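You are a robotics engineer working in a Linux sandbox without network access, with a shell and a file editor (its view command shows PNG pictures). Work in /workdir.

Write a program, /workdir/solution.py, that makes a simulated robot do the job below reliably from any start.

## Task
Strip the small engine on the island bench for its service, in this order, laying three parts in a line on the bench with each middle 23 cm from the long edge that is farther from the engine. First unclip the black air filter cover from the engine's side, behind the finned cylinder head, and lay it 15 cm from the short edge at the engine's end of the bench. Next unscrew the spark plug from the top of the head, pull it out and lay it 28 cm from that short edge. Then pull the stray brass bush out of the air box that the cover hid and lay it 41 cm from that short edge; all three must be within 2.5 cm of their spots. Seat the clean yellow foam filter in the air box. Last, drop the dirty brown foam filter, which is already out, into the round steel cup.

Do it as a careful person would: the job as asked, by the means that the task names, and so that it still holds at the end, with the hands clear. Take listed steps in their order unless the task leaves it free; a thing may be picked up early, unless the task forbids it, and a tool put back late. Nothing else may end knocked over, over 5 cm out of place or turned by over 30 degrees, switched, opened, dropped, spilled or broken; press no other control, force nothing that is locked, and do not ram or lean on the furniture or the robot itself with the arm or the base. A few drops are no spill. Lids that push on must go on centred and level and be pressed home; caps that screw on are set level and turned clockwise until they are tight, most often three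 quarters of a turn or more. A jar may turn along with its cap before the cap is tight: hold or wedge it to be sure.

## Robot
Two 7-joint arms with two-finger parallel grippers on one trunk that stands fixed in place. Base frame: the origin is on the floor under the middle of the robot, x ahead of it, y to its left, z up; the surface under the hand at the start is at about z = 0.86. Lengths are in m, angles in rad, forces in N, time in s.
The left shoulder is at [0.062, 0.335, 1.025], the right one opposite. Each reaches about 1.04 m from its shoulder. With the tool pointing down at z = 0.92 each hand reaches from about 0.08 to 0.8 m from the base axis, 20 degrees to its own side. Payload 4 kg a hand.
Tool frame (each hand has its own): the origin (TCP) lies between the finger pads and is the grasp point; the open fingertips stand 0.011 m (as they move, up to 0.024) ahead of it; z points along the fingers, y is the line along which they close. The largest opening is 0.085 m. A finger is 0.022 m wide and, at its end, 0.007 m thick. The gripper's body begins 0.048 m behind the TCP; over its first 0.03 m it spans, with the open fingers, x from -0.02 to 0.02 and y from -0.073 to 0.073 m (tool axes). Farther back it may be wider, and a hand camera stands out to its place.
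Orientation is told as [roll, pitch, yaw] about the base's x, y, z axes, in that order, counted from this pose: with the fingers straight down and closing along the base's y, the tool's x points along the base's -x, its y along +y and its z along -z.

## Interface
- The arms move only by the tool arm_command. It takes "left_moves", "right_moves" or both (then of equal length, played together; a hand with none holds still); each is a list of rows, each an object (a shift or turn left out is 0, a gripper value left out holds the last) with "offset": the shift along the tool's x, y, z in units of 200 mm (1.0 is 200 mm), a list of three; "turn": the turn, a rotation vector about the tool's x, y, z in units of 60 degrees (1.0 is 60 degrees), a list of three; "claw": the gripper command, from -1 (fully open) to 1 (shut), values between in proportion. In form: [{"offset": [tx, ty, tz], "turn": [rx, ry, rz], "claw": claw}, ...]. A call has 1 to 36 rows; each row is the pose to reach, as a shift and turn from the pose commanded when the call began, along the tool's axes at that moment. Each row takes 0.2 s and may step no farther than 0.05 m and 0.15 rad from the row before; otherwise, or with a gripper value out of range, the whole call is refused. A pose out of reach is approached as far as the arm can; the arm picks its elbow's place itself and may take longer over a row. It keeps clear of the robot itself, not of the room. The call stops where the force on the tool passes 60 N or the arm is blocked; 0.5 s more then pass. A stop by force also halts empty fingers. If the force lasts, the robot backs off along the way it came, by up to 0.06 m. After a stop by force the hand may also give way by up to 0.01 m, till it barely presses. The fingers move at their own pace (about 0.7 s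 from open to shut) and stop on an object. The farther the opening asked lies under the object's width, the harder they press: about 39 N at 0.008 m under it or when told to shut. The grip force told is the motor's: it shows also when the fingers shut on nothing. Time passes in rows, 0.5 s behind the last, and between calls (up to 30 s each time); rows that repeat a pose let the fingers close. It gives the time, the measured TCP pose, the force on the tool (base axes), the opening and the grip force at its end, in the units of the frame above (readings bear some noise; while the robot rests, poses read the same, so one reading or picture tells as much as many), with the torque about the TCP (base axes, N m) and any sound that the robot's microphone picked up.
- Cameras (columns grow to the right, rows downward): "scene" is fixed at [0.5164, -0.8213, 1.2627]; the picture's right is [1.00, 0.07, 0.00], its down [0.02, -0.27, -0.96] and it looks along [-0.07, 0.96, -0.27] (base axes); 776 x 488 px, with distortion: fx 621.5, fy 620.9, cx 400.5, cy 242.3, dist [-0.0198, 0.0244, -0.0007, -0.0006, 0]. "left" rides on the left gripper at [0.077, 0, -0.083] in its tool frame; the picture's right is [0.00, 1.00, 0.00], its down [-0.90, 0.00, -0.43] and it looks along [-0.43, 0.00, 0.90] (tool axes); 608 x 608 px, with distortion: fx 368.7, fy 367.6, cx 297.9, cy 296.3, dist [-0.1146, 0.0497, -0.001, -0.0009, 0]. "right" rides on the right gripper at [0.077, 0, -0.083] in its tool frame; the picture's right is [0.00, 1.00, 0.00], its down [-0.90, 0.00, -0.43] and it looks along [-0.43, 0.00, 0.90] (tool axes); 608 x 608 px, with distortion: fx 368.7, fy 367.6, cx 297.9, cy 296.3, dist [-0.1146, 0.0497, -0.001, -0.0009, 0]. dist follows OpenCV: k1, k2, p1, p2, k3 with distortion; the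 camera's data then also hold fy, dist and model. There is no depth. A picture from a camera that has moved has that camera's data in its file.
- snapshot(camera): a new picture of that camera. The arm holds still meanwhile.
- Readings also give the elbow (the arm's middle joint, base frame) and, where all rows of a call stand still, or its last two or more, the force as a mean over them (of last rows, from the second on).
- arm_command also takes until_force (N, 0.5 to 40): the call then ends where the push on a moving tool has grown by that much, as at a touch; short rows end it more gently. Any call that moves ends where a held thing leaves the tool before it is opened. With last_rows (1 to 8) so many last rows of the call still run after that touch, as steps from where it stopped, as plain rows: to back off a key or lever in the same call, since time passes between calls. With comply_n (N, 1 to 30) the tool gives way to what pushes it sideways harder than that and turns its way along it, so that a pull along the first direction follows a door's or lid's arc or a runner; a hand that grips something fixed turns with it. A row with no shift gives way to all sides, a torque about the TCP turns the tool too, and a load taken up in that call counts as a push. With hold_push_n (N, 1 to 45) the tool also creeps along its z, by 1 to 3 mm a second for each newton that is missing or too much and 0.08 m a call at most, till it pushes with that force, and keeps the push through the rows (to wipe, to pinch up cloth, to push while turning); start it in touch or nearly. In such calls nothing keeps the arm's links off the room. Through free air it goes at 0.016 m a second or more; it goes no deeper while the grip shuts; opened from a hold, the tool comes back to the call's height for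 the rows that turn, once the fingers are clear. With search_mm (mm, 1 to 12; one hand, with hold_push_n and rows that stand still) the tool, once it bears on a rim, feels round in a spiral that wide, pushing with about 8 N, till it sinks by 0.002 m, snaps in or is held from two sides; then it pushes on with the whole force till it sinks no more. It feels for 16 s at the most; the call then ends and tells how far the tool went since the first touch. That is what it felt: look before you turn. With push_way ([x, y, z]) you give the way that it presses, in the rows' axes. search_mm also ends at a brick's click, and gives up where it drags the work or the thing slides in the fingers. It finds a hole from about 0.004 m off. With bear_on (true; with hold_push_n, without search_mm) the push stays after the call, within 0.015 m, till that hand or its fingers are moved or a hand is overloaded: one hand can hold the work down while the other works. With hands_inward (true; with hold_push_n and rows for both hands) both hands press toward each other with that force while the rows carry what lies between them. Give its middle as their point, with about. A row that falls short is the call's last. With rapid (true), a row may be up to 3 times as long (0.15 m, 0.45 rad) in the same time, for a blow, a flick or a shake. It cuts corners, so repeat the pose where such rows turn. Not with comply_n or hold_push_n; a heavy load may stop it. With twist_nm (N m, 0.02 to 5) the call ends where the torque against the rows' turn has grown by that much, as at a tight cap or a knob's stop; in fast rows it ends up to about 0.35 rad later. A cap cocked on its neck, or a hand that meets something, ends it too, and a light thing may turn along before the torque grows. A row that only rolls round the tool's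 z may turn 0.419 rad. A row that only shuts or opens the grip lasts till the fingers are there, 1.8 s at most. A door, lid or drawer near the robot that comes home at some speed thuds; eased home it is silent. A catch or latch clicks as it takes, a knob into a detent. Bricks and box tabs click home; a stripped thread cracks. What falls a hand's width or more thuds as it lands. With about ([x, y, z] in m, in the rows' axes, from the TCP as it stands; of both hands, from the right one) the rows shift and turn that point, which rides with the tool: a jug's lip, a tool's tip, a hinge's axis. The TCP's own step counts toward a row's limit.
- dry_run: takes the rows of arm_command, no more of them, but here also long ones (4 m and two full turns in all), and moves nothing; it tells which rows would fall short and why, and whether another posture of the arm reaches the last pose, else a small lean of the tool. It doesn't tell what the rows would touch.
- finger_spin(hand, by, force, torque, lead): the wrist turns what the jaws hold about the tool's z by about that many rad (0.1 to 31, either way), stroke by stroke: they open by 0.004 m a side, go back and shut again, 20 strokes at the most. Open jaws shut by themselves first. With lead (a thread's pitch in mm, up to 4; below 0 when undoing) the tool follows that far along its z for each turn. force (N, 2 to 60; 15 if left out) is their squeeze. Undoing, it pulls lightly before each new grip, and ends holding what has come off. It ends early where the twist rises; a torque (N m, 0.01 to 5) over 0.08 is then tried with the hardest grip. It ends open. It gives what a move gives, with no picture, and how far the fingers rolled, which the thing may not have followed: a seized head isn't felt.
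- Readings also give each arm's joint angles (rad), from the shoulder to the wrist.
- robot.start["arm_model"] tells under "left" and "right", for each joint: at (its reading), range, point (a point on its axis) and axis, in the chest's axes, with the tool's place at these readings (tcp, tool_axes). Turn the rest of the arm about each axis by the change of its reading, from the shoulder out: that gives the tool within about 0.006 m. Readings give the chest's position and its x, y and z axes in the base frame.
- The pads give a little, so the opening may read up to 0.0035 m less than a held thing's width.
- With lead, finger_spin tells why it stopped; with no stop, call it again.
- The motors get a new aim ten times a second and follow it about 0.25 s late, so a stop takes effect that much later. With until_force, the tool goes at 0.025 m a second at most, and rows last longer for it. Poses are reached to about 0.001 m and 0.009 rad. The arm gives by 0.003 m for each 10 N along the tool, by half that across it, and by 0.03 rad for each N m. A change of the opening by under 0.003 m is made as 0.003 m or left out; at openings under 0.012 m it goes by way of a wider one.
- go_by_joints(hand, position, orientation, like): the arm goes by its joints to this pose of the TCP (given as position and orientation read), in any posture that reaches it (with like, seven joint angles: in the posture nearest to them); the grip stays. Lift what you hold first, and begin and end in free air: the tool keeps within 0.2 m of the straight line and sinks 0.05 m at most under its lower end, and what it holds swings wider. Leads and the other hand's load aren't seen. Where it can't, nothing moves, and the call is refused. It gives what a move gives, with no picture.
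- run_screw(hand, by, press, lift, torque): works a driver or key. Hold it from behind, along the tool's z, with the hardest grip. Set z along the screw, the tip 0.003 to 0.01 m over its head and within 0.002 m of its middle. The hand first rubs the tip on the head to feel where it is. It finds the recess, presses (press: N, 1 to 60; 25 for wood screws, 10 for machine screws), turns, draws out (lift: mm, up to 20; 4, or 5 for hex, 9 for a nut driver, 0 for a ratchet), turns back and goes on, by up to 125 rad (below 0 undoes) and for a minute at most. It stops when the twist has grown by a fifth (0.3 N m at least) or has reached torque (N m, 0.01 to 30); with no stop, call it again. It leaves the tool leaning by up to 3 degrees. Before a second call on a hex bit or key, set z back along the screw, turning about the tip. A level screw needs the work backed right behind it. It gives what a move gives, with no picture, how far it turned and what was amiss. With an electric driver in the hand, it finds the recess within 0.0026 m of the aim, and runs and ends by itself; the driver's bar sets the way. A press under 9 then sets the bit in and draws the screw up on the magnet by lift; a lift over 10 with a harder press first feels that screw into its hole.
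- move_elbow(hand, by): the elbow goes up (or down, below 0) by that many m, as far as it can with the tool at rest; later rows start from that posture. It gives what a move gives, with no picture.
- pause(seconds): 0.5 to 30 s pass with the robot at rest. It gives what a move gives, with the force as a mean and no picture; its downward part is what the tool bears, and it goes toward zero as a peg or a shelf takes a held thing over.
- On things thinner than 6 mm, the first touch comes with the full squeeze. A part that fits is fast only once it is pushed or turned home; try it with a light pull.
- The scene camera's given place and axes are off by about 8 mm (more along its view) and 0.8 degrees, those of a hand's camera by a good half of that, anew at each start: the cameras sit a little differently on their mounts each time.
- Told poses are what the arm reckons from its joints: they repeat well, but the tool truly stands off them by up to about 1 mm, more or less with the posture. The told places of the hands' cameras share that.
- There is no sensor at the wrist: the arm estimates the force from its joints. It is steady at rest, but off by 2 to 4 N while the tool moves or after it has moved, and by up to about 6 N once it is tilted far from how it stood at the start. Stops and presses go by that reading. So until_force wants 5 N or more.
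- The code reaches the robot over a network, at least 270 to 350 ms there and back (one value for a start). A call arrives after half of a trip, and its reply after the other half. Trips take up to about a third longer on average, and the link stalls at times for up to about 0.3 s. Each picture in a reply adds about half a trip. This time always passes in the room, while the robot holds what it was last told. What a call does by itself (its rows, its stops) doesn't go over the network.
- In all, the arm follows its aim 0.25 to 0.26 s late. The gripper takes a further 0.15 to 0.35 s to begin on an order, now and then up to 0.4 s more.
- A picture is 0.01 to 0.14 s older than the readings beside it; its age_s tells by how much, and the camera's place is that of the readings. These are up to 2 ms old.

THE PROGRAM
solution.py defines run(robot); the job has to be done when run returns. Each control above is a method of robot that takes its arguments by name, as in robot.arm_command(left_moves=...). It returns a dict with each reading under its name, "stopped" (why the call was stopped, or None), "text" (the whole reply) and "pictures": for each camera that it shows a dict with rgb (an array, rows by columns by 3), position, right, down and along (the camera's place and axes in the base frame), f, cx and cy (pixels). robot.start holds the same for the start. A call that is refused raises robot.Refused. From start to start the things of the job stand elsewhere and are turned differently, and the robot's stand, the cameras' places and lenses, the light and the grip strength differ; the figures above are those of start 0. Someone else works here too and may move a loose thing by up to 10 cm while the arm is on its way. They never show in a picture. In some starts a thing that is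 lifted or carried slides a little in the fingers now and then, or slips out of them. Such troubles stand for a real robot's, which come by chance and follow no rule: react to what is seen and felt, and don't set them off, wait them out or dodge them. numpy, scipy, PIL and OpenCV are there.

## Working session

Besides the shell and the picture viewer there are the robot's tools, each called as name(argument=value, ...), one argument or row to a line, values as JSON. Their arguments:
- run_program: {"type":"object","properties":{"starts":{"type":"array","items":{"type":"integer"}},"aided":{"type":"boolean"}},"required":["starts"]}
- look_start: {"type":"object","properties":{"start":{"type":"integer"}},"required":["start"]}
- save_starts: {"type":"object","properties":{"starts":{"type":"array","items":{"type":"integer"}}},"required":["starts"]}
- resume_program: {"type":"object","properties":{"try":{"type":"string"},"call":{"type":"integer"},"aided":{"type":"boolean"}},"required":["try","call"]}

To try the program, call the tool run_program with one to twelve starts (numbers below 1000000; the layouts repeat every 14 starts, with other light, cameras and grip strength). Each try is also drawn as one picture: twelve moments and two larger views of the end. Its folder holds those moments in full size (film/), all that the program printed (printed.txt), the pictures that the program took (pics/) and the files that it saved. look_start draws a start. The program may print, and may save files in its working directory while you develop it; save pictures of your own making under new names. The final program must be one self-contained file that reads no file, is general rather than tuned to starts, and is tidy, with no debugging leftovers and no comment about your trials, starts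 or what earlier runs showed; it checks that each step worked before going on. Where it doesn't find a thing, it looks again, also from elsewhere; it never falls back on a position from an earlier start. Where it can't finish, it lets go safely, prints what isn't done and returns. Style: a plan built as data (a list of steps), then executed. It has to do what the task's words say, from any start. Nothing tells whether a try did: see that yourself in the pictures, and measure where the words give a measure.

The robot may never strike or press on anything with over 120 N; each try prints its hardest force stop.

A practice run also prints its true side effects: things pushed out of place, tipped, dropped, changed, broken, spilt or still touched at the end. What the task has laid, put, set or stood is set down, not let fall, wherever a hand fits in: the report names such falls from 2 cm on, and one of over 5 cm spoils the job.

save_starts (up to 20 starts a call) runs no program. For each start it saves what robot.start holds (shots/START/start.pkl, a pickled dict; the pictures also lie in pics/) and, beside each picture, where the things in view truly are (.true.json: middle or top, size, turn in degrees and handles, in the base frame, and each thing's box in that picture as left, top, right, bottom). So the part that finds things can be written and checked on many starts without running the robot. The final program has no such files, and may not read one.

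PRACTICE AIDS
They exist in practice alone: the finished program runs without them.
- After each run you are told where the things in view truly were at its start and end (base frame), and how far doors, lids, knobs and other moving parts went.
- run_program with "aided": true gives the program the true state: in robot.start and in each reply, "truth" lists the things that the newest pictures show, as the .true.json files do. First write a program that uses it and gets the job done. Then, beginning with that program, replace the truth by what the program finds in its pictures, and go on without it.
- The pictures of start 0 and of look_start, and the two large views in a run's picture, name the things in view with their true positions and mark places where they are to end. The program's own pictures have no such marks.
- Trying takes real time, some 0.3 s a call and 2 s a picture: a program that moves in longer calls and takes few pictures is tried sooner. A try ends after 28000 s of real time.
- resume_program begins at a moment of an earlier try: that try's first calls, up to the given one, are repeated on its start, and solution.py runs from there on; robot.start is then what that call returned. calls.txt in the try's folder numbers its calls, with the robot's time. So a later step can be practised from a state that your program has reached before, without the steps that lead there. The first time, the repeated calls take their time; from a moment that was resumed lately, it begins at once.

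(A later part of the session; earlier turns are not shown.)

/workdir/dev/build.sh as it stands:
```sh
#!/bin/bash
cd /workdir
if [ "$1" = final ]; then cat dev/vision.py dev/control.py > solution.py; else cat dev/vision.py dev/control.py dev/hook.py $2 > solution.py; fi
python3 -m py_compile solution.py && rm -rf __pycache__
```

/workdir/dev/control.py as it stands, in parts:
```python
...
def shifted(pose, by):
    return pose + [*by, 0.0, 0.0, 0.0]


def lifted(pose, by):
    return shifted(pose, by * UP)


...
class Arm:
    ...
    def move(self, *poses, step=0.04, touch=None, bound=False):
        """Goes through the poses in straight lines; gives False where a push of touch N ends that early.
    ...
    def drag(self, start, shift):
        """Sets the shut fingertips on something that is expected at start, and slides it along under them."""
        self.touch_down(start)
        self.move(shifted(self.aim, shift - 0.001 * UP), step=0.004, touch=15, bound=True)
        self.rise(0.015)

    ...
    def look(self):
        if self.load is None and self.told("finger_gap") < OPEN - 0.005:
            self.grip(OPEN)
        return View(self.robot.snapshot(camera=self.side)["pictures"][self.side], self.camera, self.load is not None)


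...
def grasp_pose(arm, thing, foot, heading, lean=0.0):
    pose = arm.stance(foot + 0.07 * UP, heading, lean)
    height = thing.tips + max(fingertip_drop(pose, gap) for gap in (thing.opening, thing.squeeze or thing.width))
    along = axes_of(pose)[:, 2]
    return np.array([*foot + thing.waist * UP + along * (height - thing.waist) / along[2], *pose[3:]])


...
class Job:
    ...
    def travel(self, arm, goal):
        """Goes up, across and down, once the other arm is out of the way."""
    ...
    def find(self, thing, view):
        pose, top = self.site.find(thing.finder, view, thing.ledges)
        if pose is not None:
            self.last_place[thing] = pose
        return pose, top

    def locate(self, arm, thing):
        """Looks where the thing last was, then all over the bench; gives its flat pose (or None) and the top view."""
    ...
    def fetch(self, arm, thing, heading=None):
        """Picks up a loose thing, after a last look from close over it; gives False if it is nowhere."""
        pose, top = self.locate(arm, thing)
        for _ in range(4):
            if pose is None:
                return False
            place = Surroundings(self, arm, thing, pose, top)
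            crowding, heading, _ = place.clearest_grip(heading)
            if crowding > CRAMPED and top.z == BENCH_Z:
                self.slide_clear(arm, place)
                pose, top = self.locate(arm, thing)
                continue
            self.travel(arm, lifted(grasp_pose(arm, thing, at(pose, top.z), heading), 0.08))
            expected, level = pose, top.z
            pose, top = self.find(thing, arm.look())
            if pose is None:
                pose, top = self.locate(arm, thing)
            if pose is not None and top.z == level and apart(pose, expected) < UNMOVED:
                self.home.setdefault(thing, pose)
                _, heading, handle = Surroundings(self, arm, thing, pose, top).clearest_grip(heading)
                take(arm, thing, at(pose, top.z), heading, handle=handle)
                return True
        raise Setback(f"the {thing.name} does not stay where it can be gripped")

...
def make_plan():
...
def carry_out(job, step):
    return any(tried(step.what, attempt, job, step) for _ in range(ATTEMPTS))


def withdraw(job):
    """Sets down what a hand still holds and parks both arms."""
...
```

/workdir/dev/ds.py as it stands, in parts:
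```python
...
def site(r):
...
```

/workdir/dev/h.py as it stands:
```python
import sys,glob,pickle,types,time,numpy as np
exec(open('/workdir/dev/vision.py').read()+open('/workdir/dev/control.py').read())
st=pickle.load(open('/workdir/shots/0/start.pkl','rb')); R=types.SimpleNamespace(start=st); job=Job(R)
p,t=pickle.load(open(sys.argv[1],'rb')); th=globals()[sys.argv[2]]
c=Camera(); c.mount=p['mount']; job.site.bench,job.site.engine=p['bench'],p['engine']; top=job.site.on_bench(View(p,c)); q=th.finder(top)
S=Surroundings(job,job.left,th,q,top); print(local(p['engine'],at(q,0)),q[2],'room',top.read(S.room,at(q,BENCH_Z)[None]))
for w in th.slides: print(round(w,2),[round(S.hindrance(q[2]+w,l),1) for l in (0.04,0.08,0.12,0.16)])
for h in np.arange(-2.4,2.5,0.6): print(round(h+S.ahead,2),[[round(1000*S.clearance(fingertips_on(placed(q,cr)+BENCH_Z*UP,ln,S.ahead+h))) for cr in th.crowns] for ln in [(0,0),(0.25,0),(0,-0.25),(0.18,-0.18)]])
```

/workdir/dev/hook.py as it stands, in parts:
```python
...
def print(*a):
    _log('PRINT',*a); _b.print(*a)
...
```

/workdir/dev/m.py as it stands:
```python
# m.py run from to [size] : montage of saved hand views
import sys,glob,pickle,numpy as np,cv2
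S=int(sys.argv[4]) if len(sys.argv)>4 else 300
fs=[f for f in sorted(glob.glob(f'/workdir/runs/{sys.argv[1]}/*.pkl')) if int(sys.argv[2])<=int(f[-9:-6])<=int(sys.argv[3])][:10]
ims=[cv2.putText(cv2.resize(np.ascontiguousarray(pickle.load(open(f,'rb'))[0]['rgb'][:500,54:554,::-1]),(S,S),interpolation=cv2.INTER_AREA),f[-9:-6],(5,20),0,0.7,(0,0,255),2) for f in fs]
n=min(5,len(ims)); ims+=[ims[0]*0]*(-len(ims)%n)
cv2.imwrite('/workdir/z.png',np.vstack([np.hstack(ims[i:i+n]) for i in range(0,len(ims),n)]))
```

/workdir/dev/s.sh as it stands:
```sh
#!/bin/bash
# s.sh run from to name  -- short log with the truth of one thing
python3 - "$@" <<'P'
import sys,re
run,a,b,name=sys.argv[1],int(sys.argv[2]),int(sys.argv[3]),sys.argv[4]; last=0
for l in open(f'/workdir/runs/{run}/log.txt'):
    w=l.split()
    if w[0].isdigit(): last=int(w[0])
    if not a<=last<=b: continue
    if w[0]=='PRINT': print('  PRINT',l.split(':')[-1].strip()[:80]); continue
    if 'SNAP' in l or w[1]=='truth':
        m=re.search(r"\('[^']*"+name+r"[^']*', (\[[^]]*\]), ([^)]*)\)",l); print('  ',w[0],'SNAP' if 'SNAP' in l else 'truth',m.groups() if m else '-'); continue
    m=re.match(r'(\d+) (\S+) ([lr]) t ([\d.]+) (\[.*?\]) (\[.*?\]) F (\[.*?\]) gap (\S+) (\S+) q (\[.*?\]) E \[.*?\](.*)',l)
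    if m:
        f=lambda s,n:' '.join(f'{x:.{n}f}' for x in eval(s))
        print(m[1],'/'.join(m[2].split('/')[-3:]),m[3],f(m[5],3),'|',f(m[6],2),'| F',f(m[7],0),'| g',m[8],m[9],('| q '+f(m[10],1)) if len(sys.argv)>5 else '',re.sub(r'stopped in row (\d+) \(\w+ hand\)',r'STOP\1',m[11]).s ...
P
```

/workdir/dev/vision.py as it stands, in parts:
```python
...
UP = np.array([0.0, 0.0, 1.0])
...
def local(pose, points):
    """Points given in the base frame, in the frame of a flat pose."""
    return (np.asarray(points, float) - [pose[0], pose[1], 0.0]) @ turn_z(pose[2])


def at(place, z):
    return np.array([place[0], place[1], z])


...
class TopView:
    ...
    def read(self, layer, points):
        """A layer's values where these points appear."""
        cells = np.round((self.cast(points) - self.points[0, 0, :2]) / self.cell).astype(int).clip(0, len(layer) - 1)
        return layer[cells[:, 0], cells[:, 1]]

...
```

View /workdir/z.png

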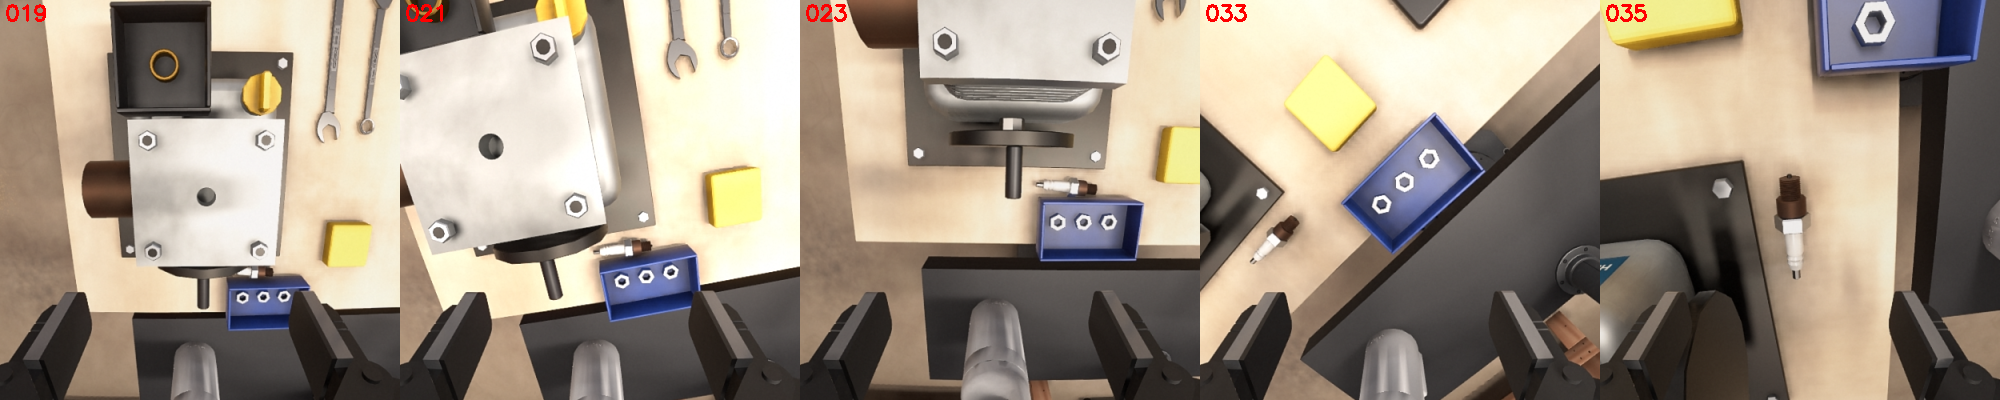

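```bash
cd /workdir && python3 dev/h.py runs/033_start221/023_l.pkl PLUG
```

```text
[-0.14256889 -0.07916627  0.        ] 4.6000000000000005 room [0.01079535]
-0.15 [inf, inf, inf, inf]
0.0 [np.float64(2.9), np.float64(3.0), np.float64(1.4), np.float64(1.0)]
0.15 [np.float64(2.9), np.float64(2.9), np.float64(1.7), np.float64(1.9)]
2.99 [np.float64(5.0), np.float64(4.9), np.float64(5.2), np.float64(4.4)]
3.14 [np.float64(5.4), np.float64(5.0), np.float64(4.6), np.float64(3.2)]
3.29 [np.float64(5.4), np.float64(4.9), np.float64(4.6), np.float64(2.1)]
-2.74 [[-2], [5], [6], [7]]
-2.14 [[-4], [2], [4], [3]]
-1.54 [[-7], [0], [-3], [0]]
-0.94 [[-20], [-18], [-7], [-5]]
-0.34 [[-4], [-4], [2], [5]]
0.26 [[-29], [-13], [-11], [-11]]
0.86 [[-29], [-15], [-15], [-10]]
1.46 [[-20], [-2], [-13], [-4]]
2.06 [[-23], [-16], [-9], [-8]]
```

```bash
cd /workdir && cat > /tmp/s.py <<'P'
def _run(robot):
    job, plan = Job(robot), make_plan()
    carry_out(job,plan[0]); a=job.left; e=job.site.engine
    for k,th,xy in _DO:
        job.last_place[th]=np.array([e[0]+xy[0],e[1]+xy[1],0])
        print(carry_out(job,plan[k]))
    withdraw(job)
_sc=Job.slide_clear
def _sc2(self,arm,place):
    thing,pose=place.thing,place.pose; _LAST.clear()
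    try: _sc(self,arm,place)
    finally: print('slide from',np.round(local(self.site.engine,at(pose,0))[:2],3),'by',np.round((self.last_place[thing]-pose)[:2],3),_LAST[-1:])
Job.slide_clear=_sc2
_LAST=[]; _dr=Arm.drag
def _dr2(self,start,shift):
    _dr(self,start,shift); _LAST.append((np.round(start[2:],2).tolist(),np.round(self.aim-start-[0,0,0.015,0,0,0],3)[:3].tolist()))
Arm.drag=_dr2
P
cat /tmp/s.py > /tmp/s1.py; echo '_DO=[(2,PLUG,(0,-0.06))]' >> /tmp/s1.py; dev/build.sh dev /tmp/s1.py
```

```text
(no output)
```

resume_program(
  try="026_start221",
  call=78,
  aided=true,
)

```text
start 221: the program ran to its end; ended at 632 s after 200 calls; force stops 0; side effects: none; picture: runs/035_start221/film.png
truly, at the start (base frame, m): air filter cover middle [0.58, 0.355, 1.036], turned 0.0 degrees; island bench top top [1.05, 0.12, 0.86], turned 0.0 degrees; sooty spark plug middle [0.47, 0.32, 1.067], turned 0.0 degrees; new foam air filter middle [0.37, 0.1, 0.872]; engine air box top [0.58, 0.355, 0.989], turned 0.0 degrees; dirty foam air filter middle [0.77, -0.15, 0.872]; steel parts cup middle [0.337, -0.17, 0.885], turned -11.0 degrees; back left head bolt middle [0.426, 0.364, 1.051], turned to 240.0 degrees (shut 0.0, open 240.0); back right head bolt middle [0.514, 0.364, 1.051], turned to 240.0 degrees (shut 0.0, open 240.0); front left head bolt middle [0.426, 0.276, 1.051], turned to 150.0 degrees (shut 0.0, open 240.0); engine flywheel middle [0.378, 0.32, 0.937], turned to 0.0 degrees (shut 0.0, open 360.0)
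truly, at the end (base frame, m): air filter cover middle [0.401, -0.05, 0.876], turned 0.0 degrees; sooty spark plug middle [0.53, -0.053, 0.87], turned 176.0 degrees; new foam air filter middle [0.375, 0.091, 0.872]; engine air box top [0.58, 0.355, 0.989], turned 0.0 degrees; dirty foam air filter middle [0.77, -0.15, 0.872]; steel parts cup middle [0.337, -0.17, 0.885], turned -11.0 degrees; back left head bolt middle [0.426, 0.364, 1.051], turned to 240.0 degrees (shut 0.0, open 240.0); back right head bolt middle [0.514, 0.364, 1.051], turned to 240.0 degrees (shut 0.0, open 240.0); front left head bolt middle [0.426, 0.276, 1.051], turned to 150.0 degrees (shut 0.0, open 240.0); front right head bolt middle [0.514, 0.276, 1.051], turned to 150.0 degrees (shut 0.0, open 240.0); engine flywheel middle [0.378, 0.32, 0.937], turned to 0.0 degrees (shut 0.0, open 360.0); oil filler cap middle [0.558, 0.265, 0.991], turned 0.0 degrees; hex nut middle [0.282, 0.254, 0.868], turned 179.0 degrees; nut bin middle [0.277, 0.219, 0.88], turned 179.0 degrees; hex nut middle [0.282, 0.221, 0.868], turned -162.0 degrees; hex nut middle [0.282, 0.188, 0.868], turned -141.0 degrees
truly, parts that move: back left head bolt turns from 0 (shut) to 240 (open) degrees: 240 at the start, 240 to 240 on the way, 240 at the end; back right head bolt turns from 0 (shut) to 240 (open) degrees: 240 at the start, 240 to 240 on the way, 240 at the end; front left head bolt turns from 0 (shut) to 240 (open) degrees: 150 at the start, 150 to 150 on the way, 150 at the end; engine flywheel turns from 0 (shut) to 360 (open) degrees: 0 at the start, 0 to 0 on the way, 0 at the end; front right head bolt turns from 0 (shut) to 240 (open) degrees: 150 at the start, 150 to 150 on the way, 150 at the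 end
slide from [-0.143 -0.079] by [-0.013 -0.119] [([0.91, 0.18, -0.18, -0.33], [-0.014, -0.119, -0.001])]
slide from [-0.141 -0.075] by [-0.009 -0.079] [([0.91, 0.18, -0.18, -0.32], [-0.009, -0.079, -0.003])]
slide from [-0.145 -0.091] by [-0.001 -0.08 ] [([0.91, -0.0, -0.25, -0.37], [-0.001, -0.081, -0.002])]
slide from [-0.145 -0.091] by [-0.001 -0.08 ] [([0.91, 0.18, -0.18, -0.08], [-0.001, -0.081, -0.007])]
unscrew the spark plug and lay it on its spot: the spark plug does not stay where it can be gripped
slide from [-0.144 -0.175] by [-0.021 -0.077] [([0.9, 0.0, 0.0, -0.61], [-0.021, -0.077, -0.002])]
slide from [-0.144 -0.175] by [-0.021 -0.077] [([0.9, 0.0, 0.0, -0.61], [-0.021, -0.077, -0.002])]
slide from [-0.142 -0.181] by [-0.021 -0.077] [([0.9, 0.0, 0.0, -0.62], [-0.021, -0.077, -0.001])]
slide from [-0.142 -0.18 ] by [-0.021 -0.077] [([0.9, 0.0, 0.0, -0.62], [-0.021, -0.077, -0.002])]
unscrew the spark plug and lay it on its spot: the spark plug does not stay where it can be gripped
slide from [-0.143 -0.185] by [-0.021 -0.077] [([0.9, 0.0, 0.0, -0.64], [-0.021, -0.077, -0.002])]
slide from [-0.141 -0.186] by [-0.021 -0.077] [([0.9, 0.0, 0.0, -0.63], [-0.02, -0.077, -0.001])]
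slide from [-0.142 -0.187] by [-0.021 -0.077] [([0.9, 0.0, 0.0, -0.64], [-0.02, -0.077, -0.002])]
slide from [-0.142 -0.187] by [-0.021 -0.077] [([0.9, 0.0, 0.0, -0.64], [-0.02, -0.077, -0.002])]
unscrew the spark plug and lay it on its spot: the spark plug does not stay where it can be gripped
slide from [-0.142 -0.191] by [-0.021 -0.077] [([0.9, 0.0, 0.0, -0.65], [-0.021, -0.077, -0.002])]
True
```

```bash
cd /workdir && dev/s.sh 035_start221 20 95 sooty | cut -c1-170; python3 dev/m.py 035_start221 23 100 400
```

```text
20 look_at/travel/move l 0.392 0.273 1.131 | -0.00 0.15 2.96 | F 1 -0 0 | g 0.0852 0.2  
   21 SNAP ('[0.327, 0.243, 0.87]', '90')
22 look_at/travel/move l 0.304 0.339 1.131 | 0.00 0.15 -3.12 | F 1 -2 1 | g 0.0852 0.1  
   23 SNAP ('[0.327, 0.243, 0.87]', '90')
24 slide_clear/travel/move l 0.317 0.224 1.131 | 0.00 -0.00 2.81 | F 0 -1 -1 | g 0.0852 0.0  
25 _sc2/slide_clear/grip l 0.317 0.224 1.131 | 0.00 -0.00 2.81 | F 0 -1 -1 | g 0.0 21.1  
26 _sc2/slide_clear/move l 0.332 0.239 0.925 | -0.22 0.11 2.80 | F -1 -2 -0 | g 0.0 21.4  
27 drag/touch_down/move l 0.333 0.240 0.925 | -0.23 0.11 2.80 | F -1 -1 0 | g 0.0 21.8  
28 drag/touch_down/move l 0.332 0.239 0.906 | -0.23 0.11 2.80 | F -1 -2 1 | g 0.0 21.0  STOP6: the force on the tool changed by as much as was asked
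29 _dr2/drag/move l 0.324 0.163 0.905 | -0.23 0.11 2.80 | F 1 0 0 | g 0.0 21.4  
30 _dr2/drag/move l 0.319 0.121 0.905 | -0.23 0.11 2.80 | F 0 1 -1 | g 0.0 21.7  
31 drag/rise/move l 0.319 0.121 0.921 | -0.23 0.11 2.80 | F 0 -1 -0 | g 0.0 21.3  
32 _sc2/slide_clear/move l 0.303 0.105 1.018 | 0.00 0.01 2.80 | F 2 0 -1 | g 0.0 22.0  
  PRINT PRINT slide from [-0.143 -0.079] by [-0.013 -0.119] [([0.91, 0.18, -0.18, -0.33]
33 look_at/travel/move l 0.252 0.172 1.088 | -0.00 0.15 2.45 | F 2 0 -0 | g 0.0 21.4  
34 look_at/look/grip l 0.252 0.172 1.089 | -0.00 0.15 2.45 | F 2 -0 0 | g 0.0852 0.1  
   35 SNAP ('[0.327, 0.243, 0.87]', '90')
36 slide_clear/travel/move l 0.319 0.229 1.131 | 0.01 -0.00 2.82 | F 0 -1 -1 | g 0.0852 0.0  
37 _sc2/slide_clear/grip l 0.319 0.228 1.131 | 0.01 -0.00 2.82 | F -0 -1 -1 | g 0.0 28.0  
38 _sc2/slide_clear/move l 0.334 0.243 0.924 | -0.23 0.11 2.81 | F 2 -1 -0 | g 0.0 28.2  
39 drag/touch_down/move l 0.334 0.243 0.924 | -0.23 0.11 2.81 | F 2 -1 -0 | g 0.0 28.0  
40 drag/touch_down/move l 0.334 0.244 0.905 | -0.23 0.11 2.81 | F -0 -1 1 | g 0.0 28.7  STOP6: the force on the tool changed by as much as was asked
41 _dr2/drag/move l 0.326 0.168 0.904 | -0.23 0.11 2.81 | F 2 -1 -2 | g 0.0 27.9  
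42 _dr2/drag/move l 0.326 0.164 0.904 | -0.23 0.11 2.81 | F 2 -2 -2 | g 0.0 28.2  
43 drag/rise/move l 0.326 0.165 0.919 | -0.22 0.11 2.81 | F 2 -1 0 | g 0.0 28.0  
44 _sc2/slide_clear/move l 0.309 0.148 1.129 | -0.00 0.01 2.82 | F -0 -0 -0 | g 0.0 28.1  
  PRINT PRINT slide from [-0.141 -0.075] by [-0.009 -0.079] [([0.91, 0.18, -0.18, -0.32]
45 look_at/travel/move l 0.253 0.207 1.090 | 0.00 0.14 2.57 | F 1 0 -1 | g 0.0 27.8  
46 look_at/look/grip l 0.253 0.207 1.090 | 0.00 0.14 2.57 | F 1 -0 -1 | g 0.0852 0.1  
   47 SNAP ('[0.326, 0.228, 0.87]', '90')
48 slide_clear/travel/move l 0.308 0.230 1.131 | 0.00 0.00 2.77 | F 0 -2 -1 | g 0.0852 0.1  
49 _sc2/slide_clear/grip l 0.308 0.230 1.131 | -0.00 0.00 2.77 | F 1 -1 -1 | g 0.0 20.7  
50 _sc2/slide_clear/move l 0.330 0.229 0.925 | -0.09 0.23 2.76 | F 1 -1 -0 | g 0.0 20.8  
51 drag/touch_down/move l 0.331 0.230 0.925 | -0.09 0.24 2.76 | F 1 -1 -0 | g 0.0 20.6  
52 drag/touch_down/move l 0.330 0.229 0.906 | -0.09 0.23 2.76 | F -0 -1 1 | g 0.0 21.0  STOP6: the force on the tool changed by as much as was asked
53 _dr2/drag/move l 0.329 0.154 0.905 | -0.10 0.23 2.76 | F 0 -0 -1 | g 0.0 20.4  
54 _dr2/drag/move l 0.329 0.150 0.905 | -0.10 0.23 2.76 | F 1 -1 -1 | g 0.0 20.7  
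55 drag/rise/move l 0.330 0.149 0.921 | -0.10 0.24 2.76 | F -1 -2 -1 | g 0.0 20.6  
56 _sc2/slide_clear/move l 0.307 0.149 1.129 | 0.00 0.01 2.77 | F 1 -2 -0 | g 0.0 21.1  
  PRINT PRINT slide from [-0.145 -0.091] by [-0.001 -0.08 ] [([0.91, -0.0, -0.25, -0.37]
57 look_at/travel/move l 0.259 0.195 1.104 | 0.01 0.15 2.54 | F 0 -0 1 | g 0.0 20.7  
58 look_at/look/grip l 0.259 0.194 1.105 | 0.00 0.15 2.54 | F 1 1 1 | g 0.0852 0.2  
   59 SNAP ('[0.325, 0.227, 0.87]', '90')
60 slide_clear/travel/move l 0.315 0.214 1.131 | 0.00 -0.01 3.06 | F 1 -1 0 | g 0.0852 0.0  
61 _sc2/slide_clear/grip l 0.315 0.214 1.131 | 0.00 -0.00 3.06 | F 0 -1 0 | g 0.0 27.7  
62 _sc2/slide_clear/move l 0.331 0.230 0.925 | -0.20 0.16 3.05 | F 0 -2 1 | g 0.0 28.2  
63 drag/touch_down/move l 0.331 0.230 0.926 | -0.20 0.16 3.05 | F 1 -2 1 | g 0.0 28.0  
64 drag/touch_down/move l 0.331 0.229 0.901 | -0.20 0.16 3.05 | F 0 -2 1 | g 0.0 27.7  STOP7: the force on the tool changed by as much as was asked
65 _dr2/drag/move l 0.329 0.153 0.901 | -0.20 0.16 3.05 | F 0 1 4 | g 0.0 28.1  
66 _dr2/drag/move l 0.330 0.150 0.901 | -0.20 0.16 3.05 | F 1 2 3 | g 0.0 28.0  
67 drag/rise/move l 0.329 0.149 0.915 | -0.19 0.16 3.05 | F -1 -1 -2 | g 0.0 28.0  
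68 _sc2/slide_clear/move l 0.313 0.135 1.090 | 0.01 0.01 3.06 | F 2 1 -1 | g 0.0 28.3  
  PRINT PRINT slide from [-0.145 -0.091] by [-0.001 -0.08 ] [([0.91, 0.18, -0.18, -0.08]
69 look_at/travel/move l 0.258 0.194 1.104 | 0.00 0.15 2.53 | F 2 -0 -1 | g 0.0 27.9  
70 look_at/look/grip l 0.259 0.193 1.104 | 0.00 0.14 2.53 | F 2 -0 -1 | g 0.0849 0.0  
   71 SNAP ('[0.325, 0.145, 0.87]', '90')
  PRINT the spark plug does not stay where it can be gripped
72 look_at/travel/move l 0.261 0.190 1.108 | 0.00 0.14 2.53 | F 0 -1 -2 | g 0.0849 0.0  
   73 SNAP ('[0.325, 0.145, 0.87]', '90')
74 slide_clear/travel/move l 0.326 0.145 1.119 | 0.00 0.00 2.53 | F -0 -1 -1 | g 0.0849 0.0  
75 _sc2/slide_clear/grip l 0.326 0.145 1.120 | 0.00 0.01 2.53 | F -1 -1 -1 | g 0.0 27.7  
76 _sc2/slide_clear/move l 0.326 0.145 0.924 | 0.00 0.00 2.53 | F -0 -0 -0 | g 0.0 28.3  
77 drag/touch_down/move l 0.326 0.145 0.923 | -0.00 -0.00 2.53 | F -0 -1 -0 | g 0.0 28.5  
78 drag/touch_down/move l 0.325 0.145 0.904 | -0.00 -0.00 2.53 | F 1 -1 2 | g 0.0 25.1  STOP6: the force on the tool changed by as much as was asked
79 _dr2/drag/move l 0.306 0.071 0.903 | -0.00 -0.00 2.53 | F 1 0 -0 | g 0.0 28.4  
80 _dr2/drag/move l 0.305 0.068 0.904 | -0.00 -0.00 2.53 | F 1 -1 -0 | g 0.0 28.2  
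81 drag/rise/move l 0.304 0.068 0.918 | -0.00 -0.00 2.53 | F -0 -0 -2 | g 0.0 28.8  
82 _sc2/slide_clear/move l 0.305 0.068 1.009 | -0.00 0.00 2.53 | F -1 -0 -1 | g 0.0 28.2  
  PRINT PRINT slide from [-0.144 -0.175] by [-0.021 -0.077] [([0.9, 0.0, 0.0, -0.61], [-
83 look_at/travel/move l 0.251 0.125 1.057 | 0.00 0.15 2.32 | F 2 0 0 | g 0.0 28.2  
84 look_at/look/grip l 0.251 0.125 1.057 | 0.00 0.15 2.32 | F 2 0 0 | g 0.0852 0.2  
   85 SNAP ('[0.325, 0.144, 0.87]', '90')
86 slide_clear/travel/move l 0.326 0.145 1.118 | 0.00 -0.00 2.53 | F -0 -0 -1 | g 0.0852 0.1  
87 _sc2/slide_clear/grip l 0.326 0.145 1.119 | 0.00 0.00 2.53 | F 0 -0 -1 | g 0.0 27.9  
88 _sc2/slide_clear/move l 0.326 0.145 0.923 | 0.00 -0.00 2.53 | F 1 -2 -2 | g 0.0 28.2  
89 drag/touch_down/move l 0.326 0.145 0.923 | 0.00 0.00 2.53 | F 1 -2 -2 | g 0.0 27.9  
90 drag/touch_down/move l 0.325 0.146 0.904 | 0.00 -0.00 2.53 | F 1 -1 1 | g 0.0 25.1  STOP6: the force on the tool changed by as much as was asked
91 _dr2/drag/move l 0.306 0.071 0.903 | 0.00 0.00 2.53 | F 1 -0 -2 | g 0.0 28.4  
92 _dr2/drag/move l 0.305 0.068 0.903 | 0.00 0.00 2.53 | F 0 -1 -2 | g 0.0 28.0  
93 drag/rise/move l 0.305 0.067 0.919 | 0.00 0.00 2.53 | F -0 0 -1 | g 0.0 27.8  
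94 _sc2/slide_clear/move l 0.304 0.067 1.008 | 0.00 0.00 2.53 | F 1 -0 -1 | g 0.0 28.0  
  PRINT PRINT slide from [-0.144 -0.175] by [-0.021 -0.077] [([0.9, 0.0, 0.0, -0.61], [-
95 look_at/travel/move l 0.251 0.124 1.057 | -0.00 0.15 2.33 | F 0 -1 -1 | g 0.0 28.2  
```

View /workdir/z.png

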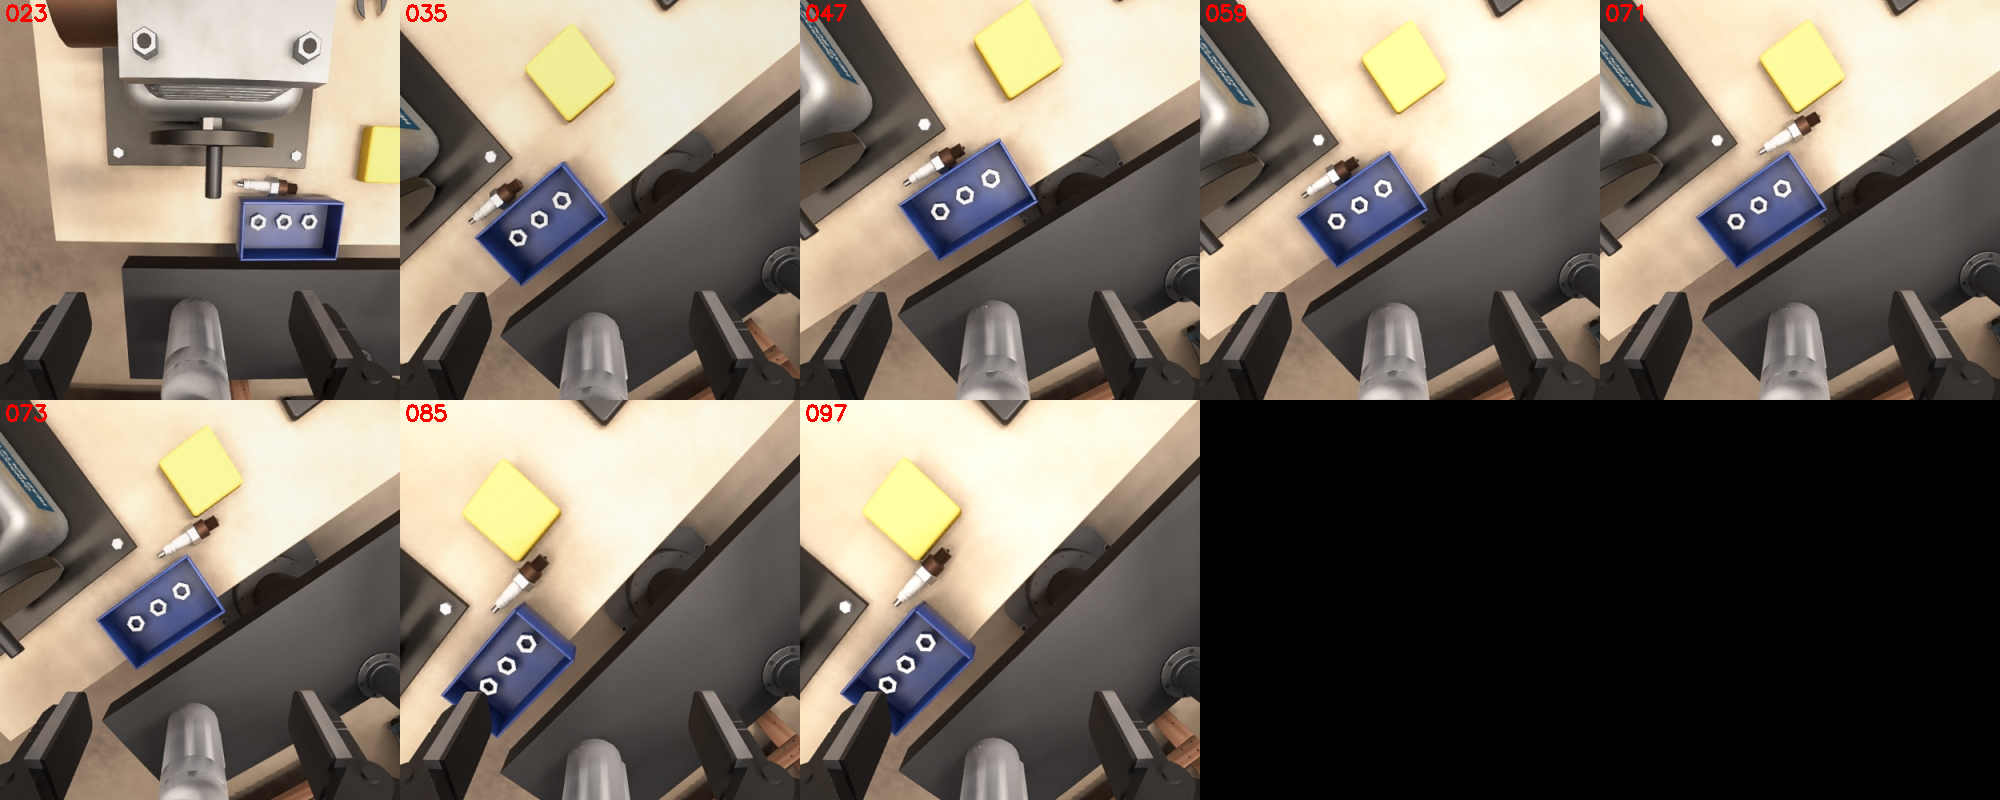

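```bash
cd /workdir && python3 - <<'P'
s=open('dev/control.py').read()
s=s.replace('''        self.move(shifted(self.aim, shift - 0.001 * UP), step=0.004, touch=15, bound=True)
''','''        self.move(lifted(self.aim, -0.002), bound=True)
        self.move(shifted(self.aim, shift), step=0.006, touch=15, bound=True)
''')
open('dev/control.py','w').write(s)
P
dev/build.sh dev /tmp/s1.py
```

```text
(no output)
```

resume_program(
  try="026_start221",
  call=78,
  aided=true,
)

```text
start 221: the program ran to its end; ended at 308 s after 62 calls; force stops 0; side effects: none; picture: runs/036_start221/film.png
truly, at the start (base frame, m): air filter cover middle [0.58, 0.355, 1.036], turned 0.0 degrees; island bench top top [1.05, 0.12, 0.86], turned 0.0 degrees; sooty spark plug middle [0.47, 0.32, 1.067], turned 0.0 degrees; new foam air filter middle [0.37, 0.1, 0.872]; engine air box top [0.58, 0.355, 0.989], turned 0.0 degrees; dirty foam air filter middle [0.77, -0.15, 0.872]; steel parts cup middle [0.337, -0.17, 0.885], turned -11.0 degrees; back left head bolt middle [0.426, 0.364, 1.051], turned to 240.0 degrees (shut 0.0, open 240.0); back right head bolt middle [0.514, 0.364, 1.051], turned to 240.0 degrees (shut 0.0, open 240.0); front left head bolt middle [0.426, 0.276, 1.051], turned to 150.0 degrees (shut 0.0, open 240.0); engine flywheel middle [0.378, 0.32, 0.937], turned to 0.0 degrees (shut 0.0, open 360.0)
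truly, at the end (base frame, m): air filter cover middle [0.401, -0.05, 0.876], turned 0.0 degrees; sooty spark plug middle [0.531, -0.051, 0.87], turned 178.0 degrees; new foam air filter middle [0.373, 0.095, 0.872]; engine air box top [0.58, 0.355, 0.989], turned 0.0 degrees; dirty foam air filter middle [0.77, -0.15, 0.872]; steel parts cup middle [0.337, -0.17, 0.885], turned -11.0 degrees; back left head bolt middle [0.426, 0.364, 1.051], turned to 240.0 degrees (shut 0.0, open 240.0); back right head bolt middle [0.514, 0.364, 1.051], turned to 240.0 degrees (shut 0.0, open 240.0); front left head bolt middle [0.426, 0.276, 1.051], turned to 150.0 degrees (shut 0.0, open 240.0); front right head bolt middle [0.514, 0.276, 1.051], turned to 150.0 degrees (shut 0.0, open 240.0); engine flywheel middle [0.378, 0.32, 0.937], turned to 0.0 degrees (shut 0.0, open 360.0); oil filler cap middle [0.558, 0.265, 0.991], turned 0.0 degrees; hex nut middle [0.283, 0.255, 0.868], turned -180.0 degrees; nut bin middle [0.278, 0.22, 0.88], turned -180.0 degrees; hex nut middle [0.283, 0.222, 0.868], turned -161.0 degrees; hex nut middle [0.284, 0.19, 0.868], turned -140.0 degrees
truly, parts that move: back left head bolt turns from 0 (shut) to 240 (open) degrees: 240 at the start, 240 to 240 on the way, 240 at the end; back right head bolt turns from 0 (shut) to 240 (open) degrees: 240 at the start, 240 to 240 on the way, 240 at the end; front left head bolt turns from 0 (shut) to 240 (open) degrees: 150 at the start, 150 to 150 on the way, 150 at the end; engine flywheel turns from 0 (shut) to 360 (open) degrees: 0 at the start, 0 to 0 on the way, 0 at the end; front right head bolt turns from 0 (shut) to 240 (open) degrees: 150 at the start, 150 to 150 on the way, 150 at the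 end
slide from [-0.144 -0.078] by [-0.001 -0.12 ] [([0.91, 0.18, -0.18, -0.33], [-0.001, -0.12, -0.003])]
unscrew the spark plug and lay it on its spot: something is in the hand's way
True
```

```bash
cd /workdir && dev/s.sh 036_start221 26 56 sooty | cut -c1-150; python3 dev/m.py 036_start221 33 60 400
```

```text
26 _sc2/slide_clear/move l 0.332 0.240 0.925 | -0.22 0.11 2.80 | F -1 -2 1 | g 0.0 27.2  
27 drag/touch_down/move l 0.332 0.240 0.925 | -0.23 0.11 2.80 | F 0 -2 1 | g 0.0 28.1  
28 drag/touch_down/move l 0.332 0.241 0.906 | -0.23 0.11 2.80 | F -0 -2 1 | g 0.0 28.0  STOP6: the force on the tool changed by as much as was asked
29 _dr2/drag/move l 0.332 0.241 0.906 | -0.23 0.11 2.80 | F -1 -1 5 | g 0.0 27.9  
30 _dr2/drag/move l 0.330 0.121 0.906 | -0.23 0.11 2.80 | F 0 4 8 | g 0.0 27.3  
31 drag/rise/move l 0.330 0.121 0.919 | -0.23 0.11 2.80 | F 1 -1 -1 | g 0.0 27.7  
32 _sc2/slide_clear/move l 0.314 0.105 1.020 | -0.00 0.00 2.81 | F 1 -1 -0 | g 0.0 27.7  
  PRINT PRINT slide from [-0.144 -0.078] by [-0.001 -0.12 ] [([0.91, 0.18, -0.18, -0.33]
33 look_at/travel/move l 0.262 0.171 1.113 | 0.00 0.16 2.47 | F 1 -0 1 | g 0.0 27.8  
34 look_at/look/grip l 0.263 0.170 1.113 | 0.00 0.15 2.48 | F 2 -0 0 | g 0.0852 0.0  
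   35 SNAP ('[0.326, 0.128, 0.87]', '90')
36 fetch/travel/move l 0.325 0.127 0.964 | 0.01 -0.00 1.56 | F 1 -1 1 | g 0.0852 0.1  
   37 SNAP ('[0.326, 0.128, 0.87]', '90')
38 fetch/take/grip l 0.325 0.127 0.965 | 0.00 -0.00 1.56 | F 1 -1 1 | g 0.0381 0.1  
39 take/lower/move l 0.327 0.150 0.922 | 0.00 0.01 1.56 | F 1 -0 -1 | g 0.0381 0.1  STOP7: the force on the tool changed by as much as was asked
  PRINT something is in the hand's way
40 back_off/move l 0.326 0.149 1.132 | -0.00 0.01 1.56 | F 1 -1 -2 | g 0.0381 0.0  
41 look_at/travel/move l 0.264 0.176 1.115 | -0.01 0.15 2.49 | F 1 -1 1 | g 0.0381 0.1  
42 look_at/look/grip l 0.264 0.176 1.115 | -0.01 0.15 2.49 | F 0 -1 1 | g 0.0852 0.0  
   43 SNAP ('[0.326, 0.128, 0.87]', '90')
44 fetch/travel/move l 0.326 0.127 0.965 | 0.00 -0.00 1.56 | F 1 -1 1 | g 0.0852 0.0  
   45 SNAP ('[0.326, 0.128, 0.87]', '90')
46 look_at/travel/move l 0.263 0.175 1.114 | 0.00 0.14 2.49 | F 0 -1 -1 | g 0.0852 0.0  
   47 SNAP ('[0.326, 0.128, 0.87]', '90')
48 fetch/take/grip l 0.263 0.175 1.114 | 0.00 0.14 2.49 | F 0 -0 -1 | g 0.0384 0.0  
49 take/lower/move l 0.323 0.148 0.934 | -0.01 0.01 1.60 | F 0 -0 0 | g 0.0384 0.1  
50 take/lower/move l 0.326 0.147 0.886 | 0.00 0.00 1.56 | F 1 -0 0 | g 0.0384 0.0  
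51 take/seize/grip l 0.326 0.147 0.886 | 0.00 0.00 1.56 | F 1 -0 0 | g 0.0117 34.3  
   52 truth ('[0.512, -0.034, 0.95]', '90')
52 set_down/travel/move l 0.512 -0.015 0.965 | 0.00 -0.01 1.56 | F 1 1 -1 | g 0.0117 34.6  
   53 truth ('[0.532, -0.051, 0.921]', '90')
53 set_down/travel/move l 0.532 -0.032 0.936 | -0.00 0.00 1.56 | F 1 -0 -2 | g 0.0117 35.0  
54 set_down/touch_down/move l 0.532 -0.031 0.904 | -0.00 0.00 1.56 | F 1 -1 -1 | g 0.0117 35.2  
   55 truth ('[0.531, -0.05, 0.871]', '91')
55 set_down/touch_down/move l 0.532 -0.031 0.886 | -0.00 0.00 1.56 | F 1 0 1 | g 0.0117 34.9  STOP6: the force on the tool changed by as much as was a
56 set_down/release/grip l 0.531 -0.032 0.885 | 0.00 -0.00 1.56 | F 1 -0 0 | g 0.0177 0.0  
```

View /workdir/z.png

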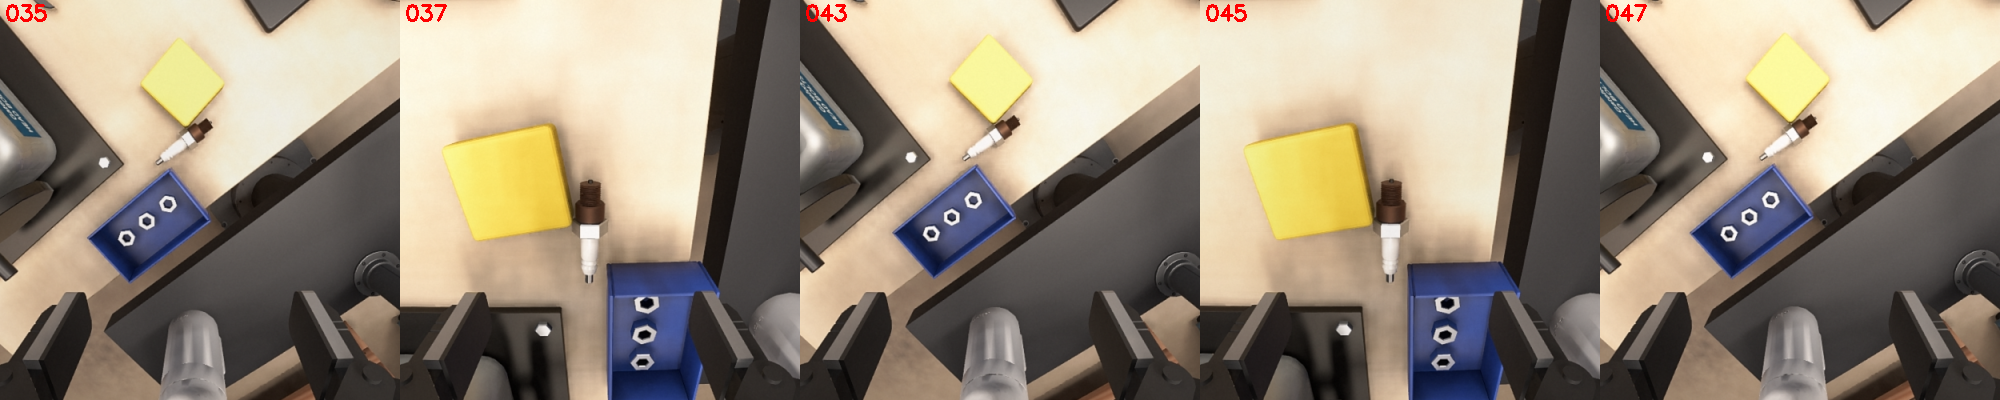

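```bash
cd /workdir && python3 - <<'P'
s=open('dev/control.py').read()
s=s.replace('''            self.travel(arm, lifted(grasp_pose(arm, thing, at(pose, top.z), heading), 0.08))
            expected, level = pose, top.z
            pose, top = self.find(thing, arm.look())
            if pose is None:
                pose, top = self.locate(arm, thing)
''','''            expected, level, hover = pose, top.z, lifted(grasp_pose(arm, thing, at(pose, top.z), heading), 0.08)
            self.travel(arm, hover)
            pose, top = self.find(thing, arm.look())
            if pose is None:
                pose, top = self.locate(arm, thing)
                self.travel(arm, hover)
''')
open('dev/control.py','w').write(s)
P
for r in 100 101 102 103 104 105 106 107 108 109; do echo == $r; awk '/^[0-9]/{n=$1} /^PRINT (DROP|FAILED)/{print n, $0}' runs/028_start$r/log.txt | cut -c1-110; done
```

```text
== 100
28 PRINT DROP filter cover 7/22 to [([0.032, -0.144, 0.883], 1)]
205 PRINT FAILED unclip the air fil
245 PRINT DROP spark 4/20 to [([0.071, -0.094, 0.878], 90)]
418 PRINT FAILED unscrew the spark 
431 PRINT DROP bush 3/21 to [([0.128, -0.031, 0.874], 0)]
605 PRINT FAILED pull out the brass
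== 101
29 PRINT DROP filter cover 2/22 to [([0.124, 0.011, 1.036], 0)]
191 PRINT FAILED unclip the air fil
231 PRINT DROP spark 5/20 to [([0.092, -0.142, 0.87], 90)]
289 PRINT FAILED pull out the brass
== 102
28 PRINT DROP filter cover 1/22 to [([0.109, 0.036, 1.037], 0)]
112 PRINT DROP spark 1/20 to [([0.004, -0.022, 1.078], 0)]
276 PRINT FAILED unscrew the spark 
289 PRINT DROP bush 4/21 to [([0.131, 0.012, 0.874], 0)]
453 PRINT FAILED pull out the brass
== 103
28 PRINT DROP filter cover 6/22 to [([0.002, -0.482, 0.877], 150)]
206 PRINT FAILED unclip the air fil
246 PRINT DROP spark 4/20 to [([-0.046, -0.129, 0.873], 81)]
279 PRINT DROP bush 4/21 to [([0.132, -0.074, 0.874], 0)]
453 PRINT FAILED pull out the brass
== 104
29 PRINT DROP filter cover 0/22 to [([0.111, 0.032, 1.036], 0)]
114 PRINT DROP spark 3/20 to [([-0.136, -0.043, 0.87], 90)]
139 PRINT FAILED unscrew the spark 
151 PRINT DROP bush 6/21 to [([0.147, -0.137, 0.866], 0)]
== 105
28 PRINT DROP filter cover 6/22 to [([0.003, -0.379, 0.876], 0)]
87 PRINT DROP spark 1/20 to [([0.19, 0.091, 0.87], 90)]
134 PRINT DROP bush 1/21 to [([0.114, 0.044, 0.995], 0)]
== 106
29 PRINT DROP filter cover 1/22 to [([0.108, 0.034, 1.036], 0)]
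114 PRINT DROP spark 4/20 to [([-0.004, -0.19, 0.87], 90)]
145 PRINT DROP bush 3/21 to [([0.127, -0.036, 0.874], 0)]
309 PRINT FAILED pull out the brass
== 107
29 PRINT DROP filter cover 3/22 to [([0.158, -0.063, 0.884], 0)]
196 PRINT FAILED unclip the air fil
236 PRINT DROP spark 4/20 to [([-0.02, -0.128, 0.872], 82)]
269 PRINT DROP bush 2/21 to [([0.114, 0.016, 0.995], 0)]
== 108
28 PRINT DROP filter cover 2/22 to [([0.108, 0.032, 1.038], 23)]
112 PRINT DROP spark 5/20 to [([-0.044, -0.223, 0.875], 73)]
144 PRINT DROP bush 2/21 to [([0.175, -0.193, 0.873], 89)]
== 109
28 PRINT DROP filter cover 0/22 to [([0.108, 0.035, 1.037], 0)]
112 PRINT DROP spark 4/20 to [([0.01, -0.201, 0.87], 90)]
144 PRINT DROP bush 4/21 to [([0.128, -0.058, 0.874], 0)]
309 PRINT FAILED pull out the brass
```

```bash
cd /workdir && cat /tmp/s.py > /tmp/s1.py; echo '_DO=[(2,PLUG,(-0.1,-0.05))]' >> /tmp/s1.py; dev/build.sh dev /tmp/s1.py; sed -n 113,119p runs/028_start104/calls.txt | cut -c1-120
```

```text
113 225.2 s arm_command
114 226.9 s arm_command
115 227.2 s snapshot
116 227.8 s snapshot
117 229.0 s arm_command
118 233.0 s arm_command
119 235.1 s arm_command
```

resume_program(
  try="028_start104",
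  call=117,
  aided=true,
)

```text
start 104: the program ran to its end; ended at 351 s after 51 calls; force stops 0; side effects: none; picture: runs/037_start104/film.png
truly, at the start (base frame, m): air filter cover middle [0.53, 0.305, 1.036], turned 0.0 degrees; island bench top top [1.0, 0.07, 0.86], turned 0.0 degrees; sooty spark plug middle [0.42, 0.27, 1.067], turned 0.0 degrees; new foam air filter middle [0.32, 0.05, 0.872]; engine air box top [0.53, 0.305, 0.989], turned 0.0 degrees; dirty foam air filter middle [0.72, -0.2, 0.872]; steel parts cup middle [0.571, -0.218, 0.885], turned 96.0 degrees; back left head bolt middle [0.376, 0.314, 1.051], turned to 240.0 degrees (shut 0.0, open 240.0); front left head bolt middle [0.376, 0.226, 1.051], turned to 150.0 degrees (shut 0.0, open 240.0); front right head bolt middle [0.464, 0.226, 1.051], turned to 150.0 degrees (shut 0.0, open 240.0); back right head bolt middle [0.464, 0.314, 1.051], turned to 240.0 degrees (shut 0.0, open 240.0); oil filler cap middle [0.508, 0.215, 0.991], turned 0.0 degrees
truly, at the end (base frame, m): air filter cover middle [0.352, -0.099, 0.876], turned 0.0 degrees; sooty spark plug middle [0.482, -0.104, 0.87], turned 174.0 degrees; new foam air filter middle [0.354, 0.039, 0.872]; engine air box top [0.53, 0.305, 0.989], turned 0.0 degrees; dirty foam air filter middle [0.72, -0.2, 0.872]; steel parts cup middle [0.571, -0.218, 0.885], turned 96.0 degrees; back left head bolt middle [0.376, 0.314, 1.051], turned to 240.0 degrees (shut 0.0, open 240.0); back right head bolt middle [0.464, 0.314, 1.051], turned to 240.0 degrees (shut 0.0, open 240.0); front left head bolt middle [0.376, 0.226, 1.051], turned to 150.0 degrees (shut 0.0, open 240.0); front right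 head bolt middle [0.464, 0.226, 1.051], turned to 150.0 degrees (shut 0.0, open 240.0); engine flywheel middle [0.328, 0.27, 0.937], turned to 0.0 degrees (shut 0.0, open 360.0); oil filler cap middle [0.508, 0.215, 0.991], turned 0.0 degrees; hex nut middle [0.237, 0.205, 0.868], turned -178.0 degrees
truly, parts that move: back left head bolt turns from 0 (shut) to 240 (open) degrees: 240 at the start, 240 to 240 on the way, 240 at the end; front left head bolt turns from 0 (shut) to 240 (open) degrees: 150 at the start, 150 to 150 on the way, 150 at the end; front right head bolt turns from 0 (shut) to 240 (open) degrees: 150 at the start, 150 to 150 on the way, 150 at the end; back right head bolt turns from 0 (shut) to 240 (open) degrees: 240 at the start, 240 to 240 on the way, 240 at the end; engine flywheel turns from 0 (shut) to 360 (open) degrees: 0 at the start, 0 to 0 on the way, 0 at the end; front left wheel nut turns from 0 (shut) to 240 (open) degrees: 150 at the start, 150 to 150 on the way, 150 at the end; back left wheel nut turns from 0 (shut) to 240 (open) degrees: 240 at the start, 240 to 240 on the way, 240 at the end; front right wheel nut turns from 0 (shut) to 240 (open) degrees: 240 at the start, 240 to 240 on the way, 240 at the end
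slide from [-0.136 -0.044] by [ 0.005 -0.12 ] [([0.91, 0.18, -0.18, -2.53], [0.005, -0.12, -0.003])]
True
```

```bash
cd /workdir && cat /tmp/s.py > /tmp/s1.py; echo '_DO=[(3,BUSH,(0.13,-0.05))]' >> /tmp/s1.py; dev/build.sh dev /tmp/s1.py; sed -n 143,150p runs/028_start106/calls.txt | cut -c1-120 | tr '\n' ';'; sed -n 142,150p runs/028_start109/calls.txt | cut -c1-120| tr '\n' ';'
```

```text
143 282.5 s arm_command;144 285.3 s arm_command;145 286.9 s arm_command;146 287.3 s snapshot;147 287.8 s snapshot;148 289.0 s arm_command;149 290.8 s arm_command;150 292.7 s arm_command;142 281.2 s arm_command;143 283.4 s arm_command;144 285.1 s arm_command;145 285.4 s snapshot;146 285.9 s snapshot;147 287.1 s arm_command;148 288.1 s arm_command;149 290.0 s arm_command;150 292.0 s arm_command;
```

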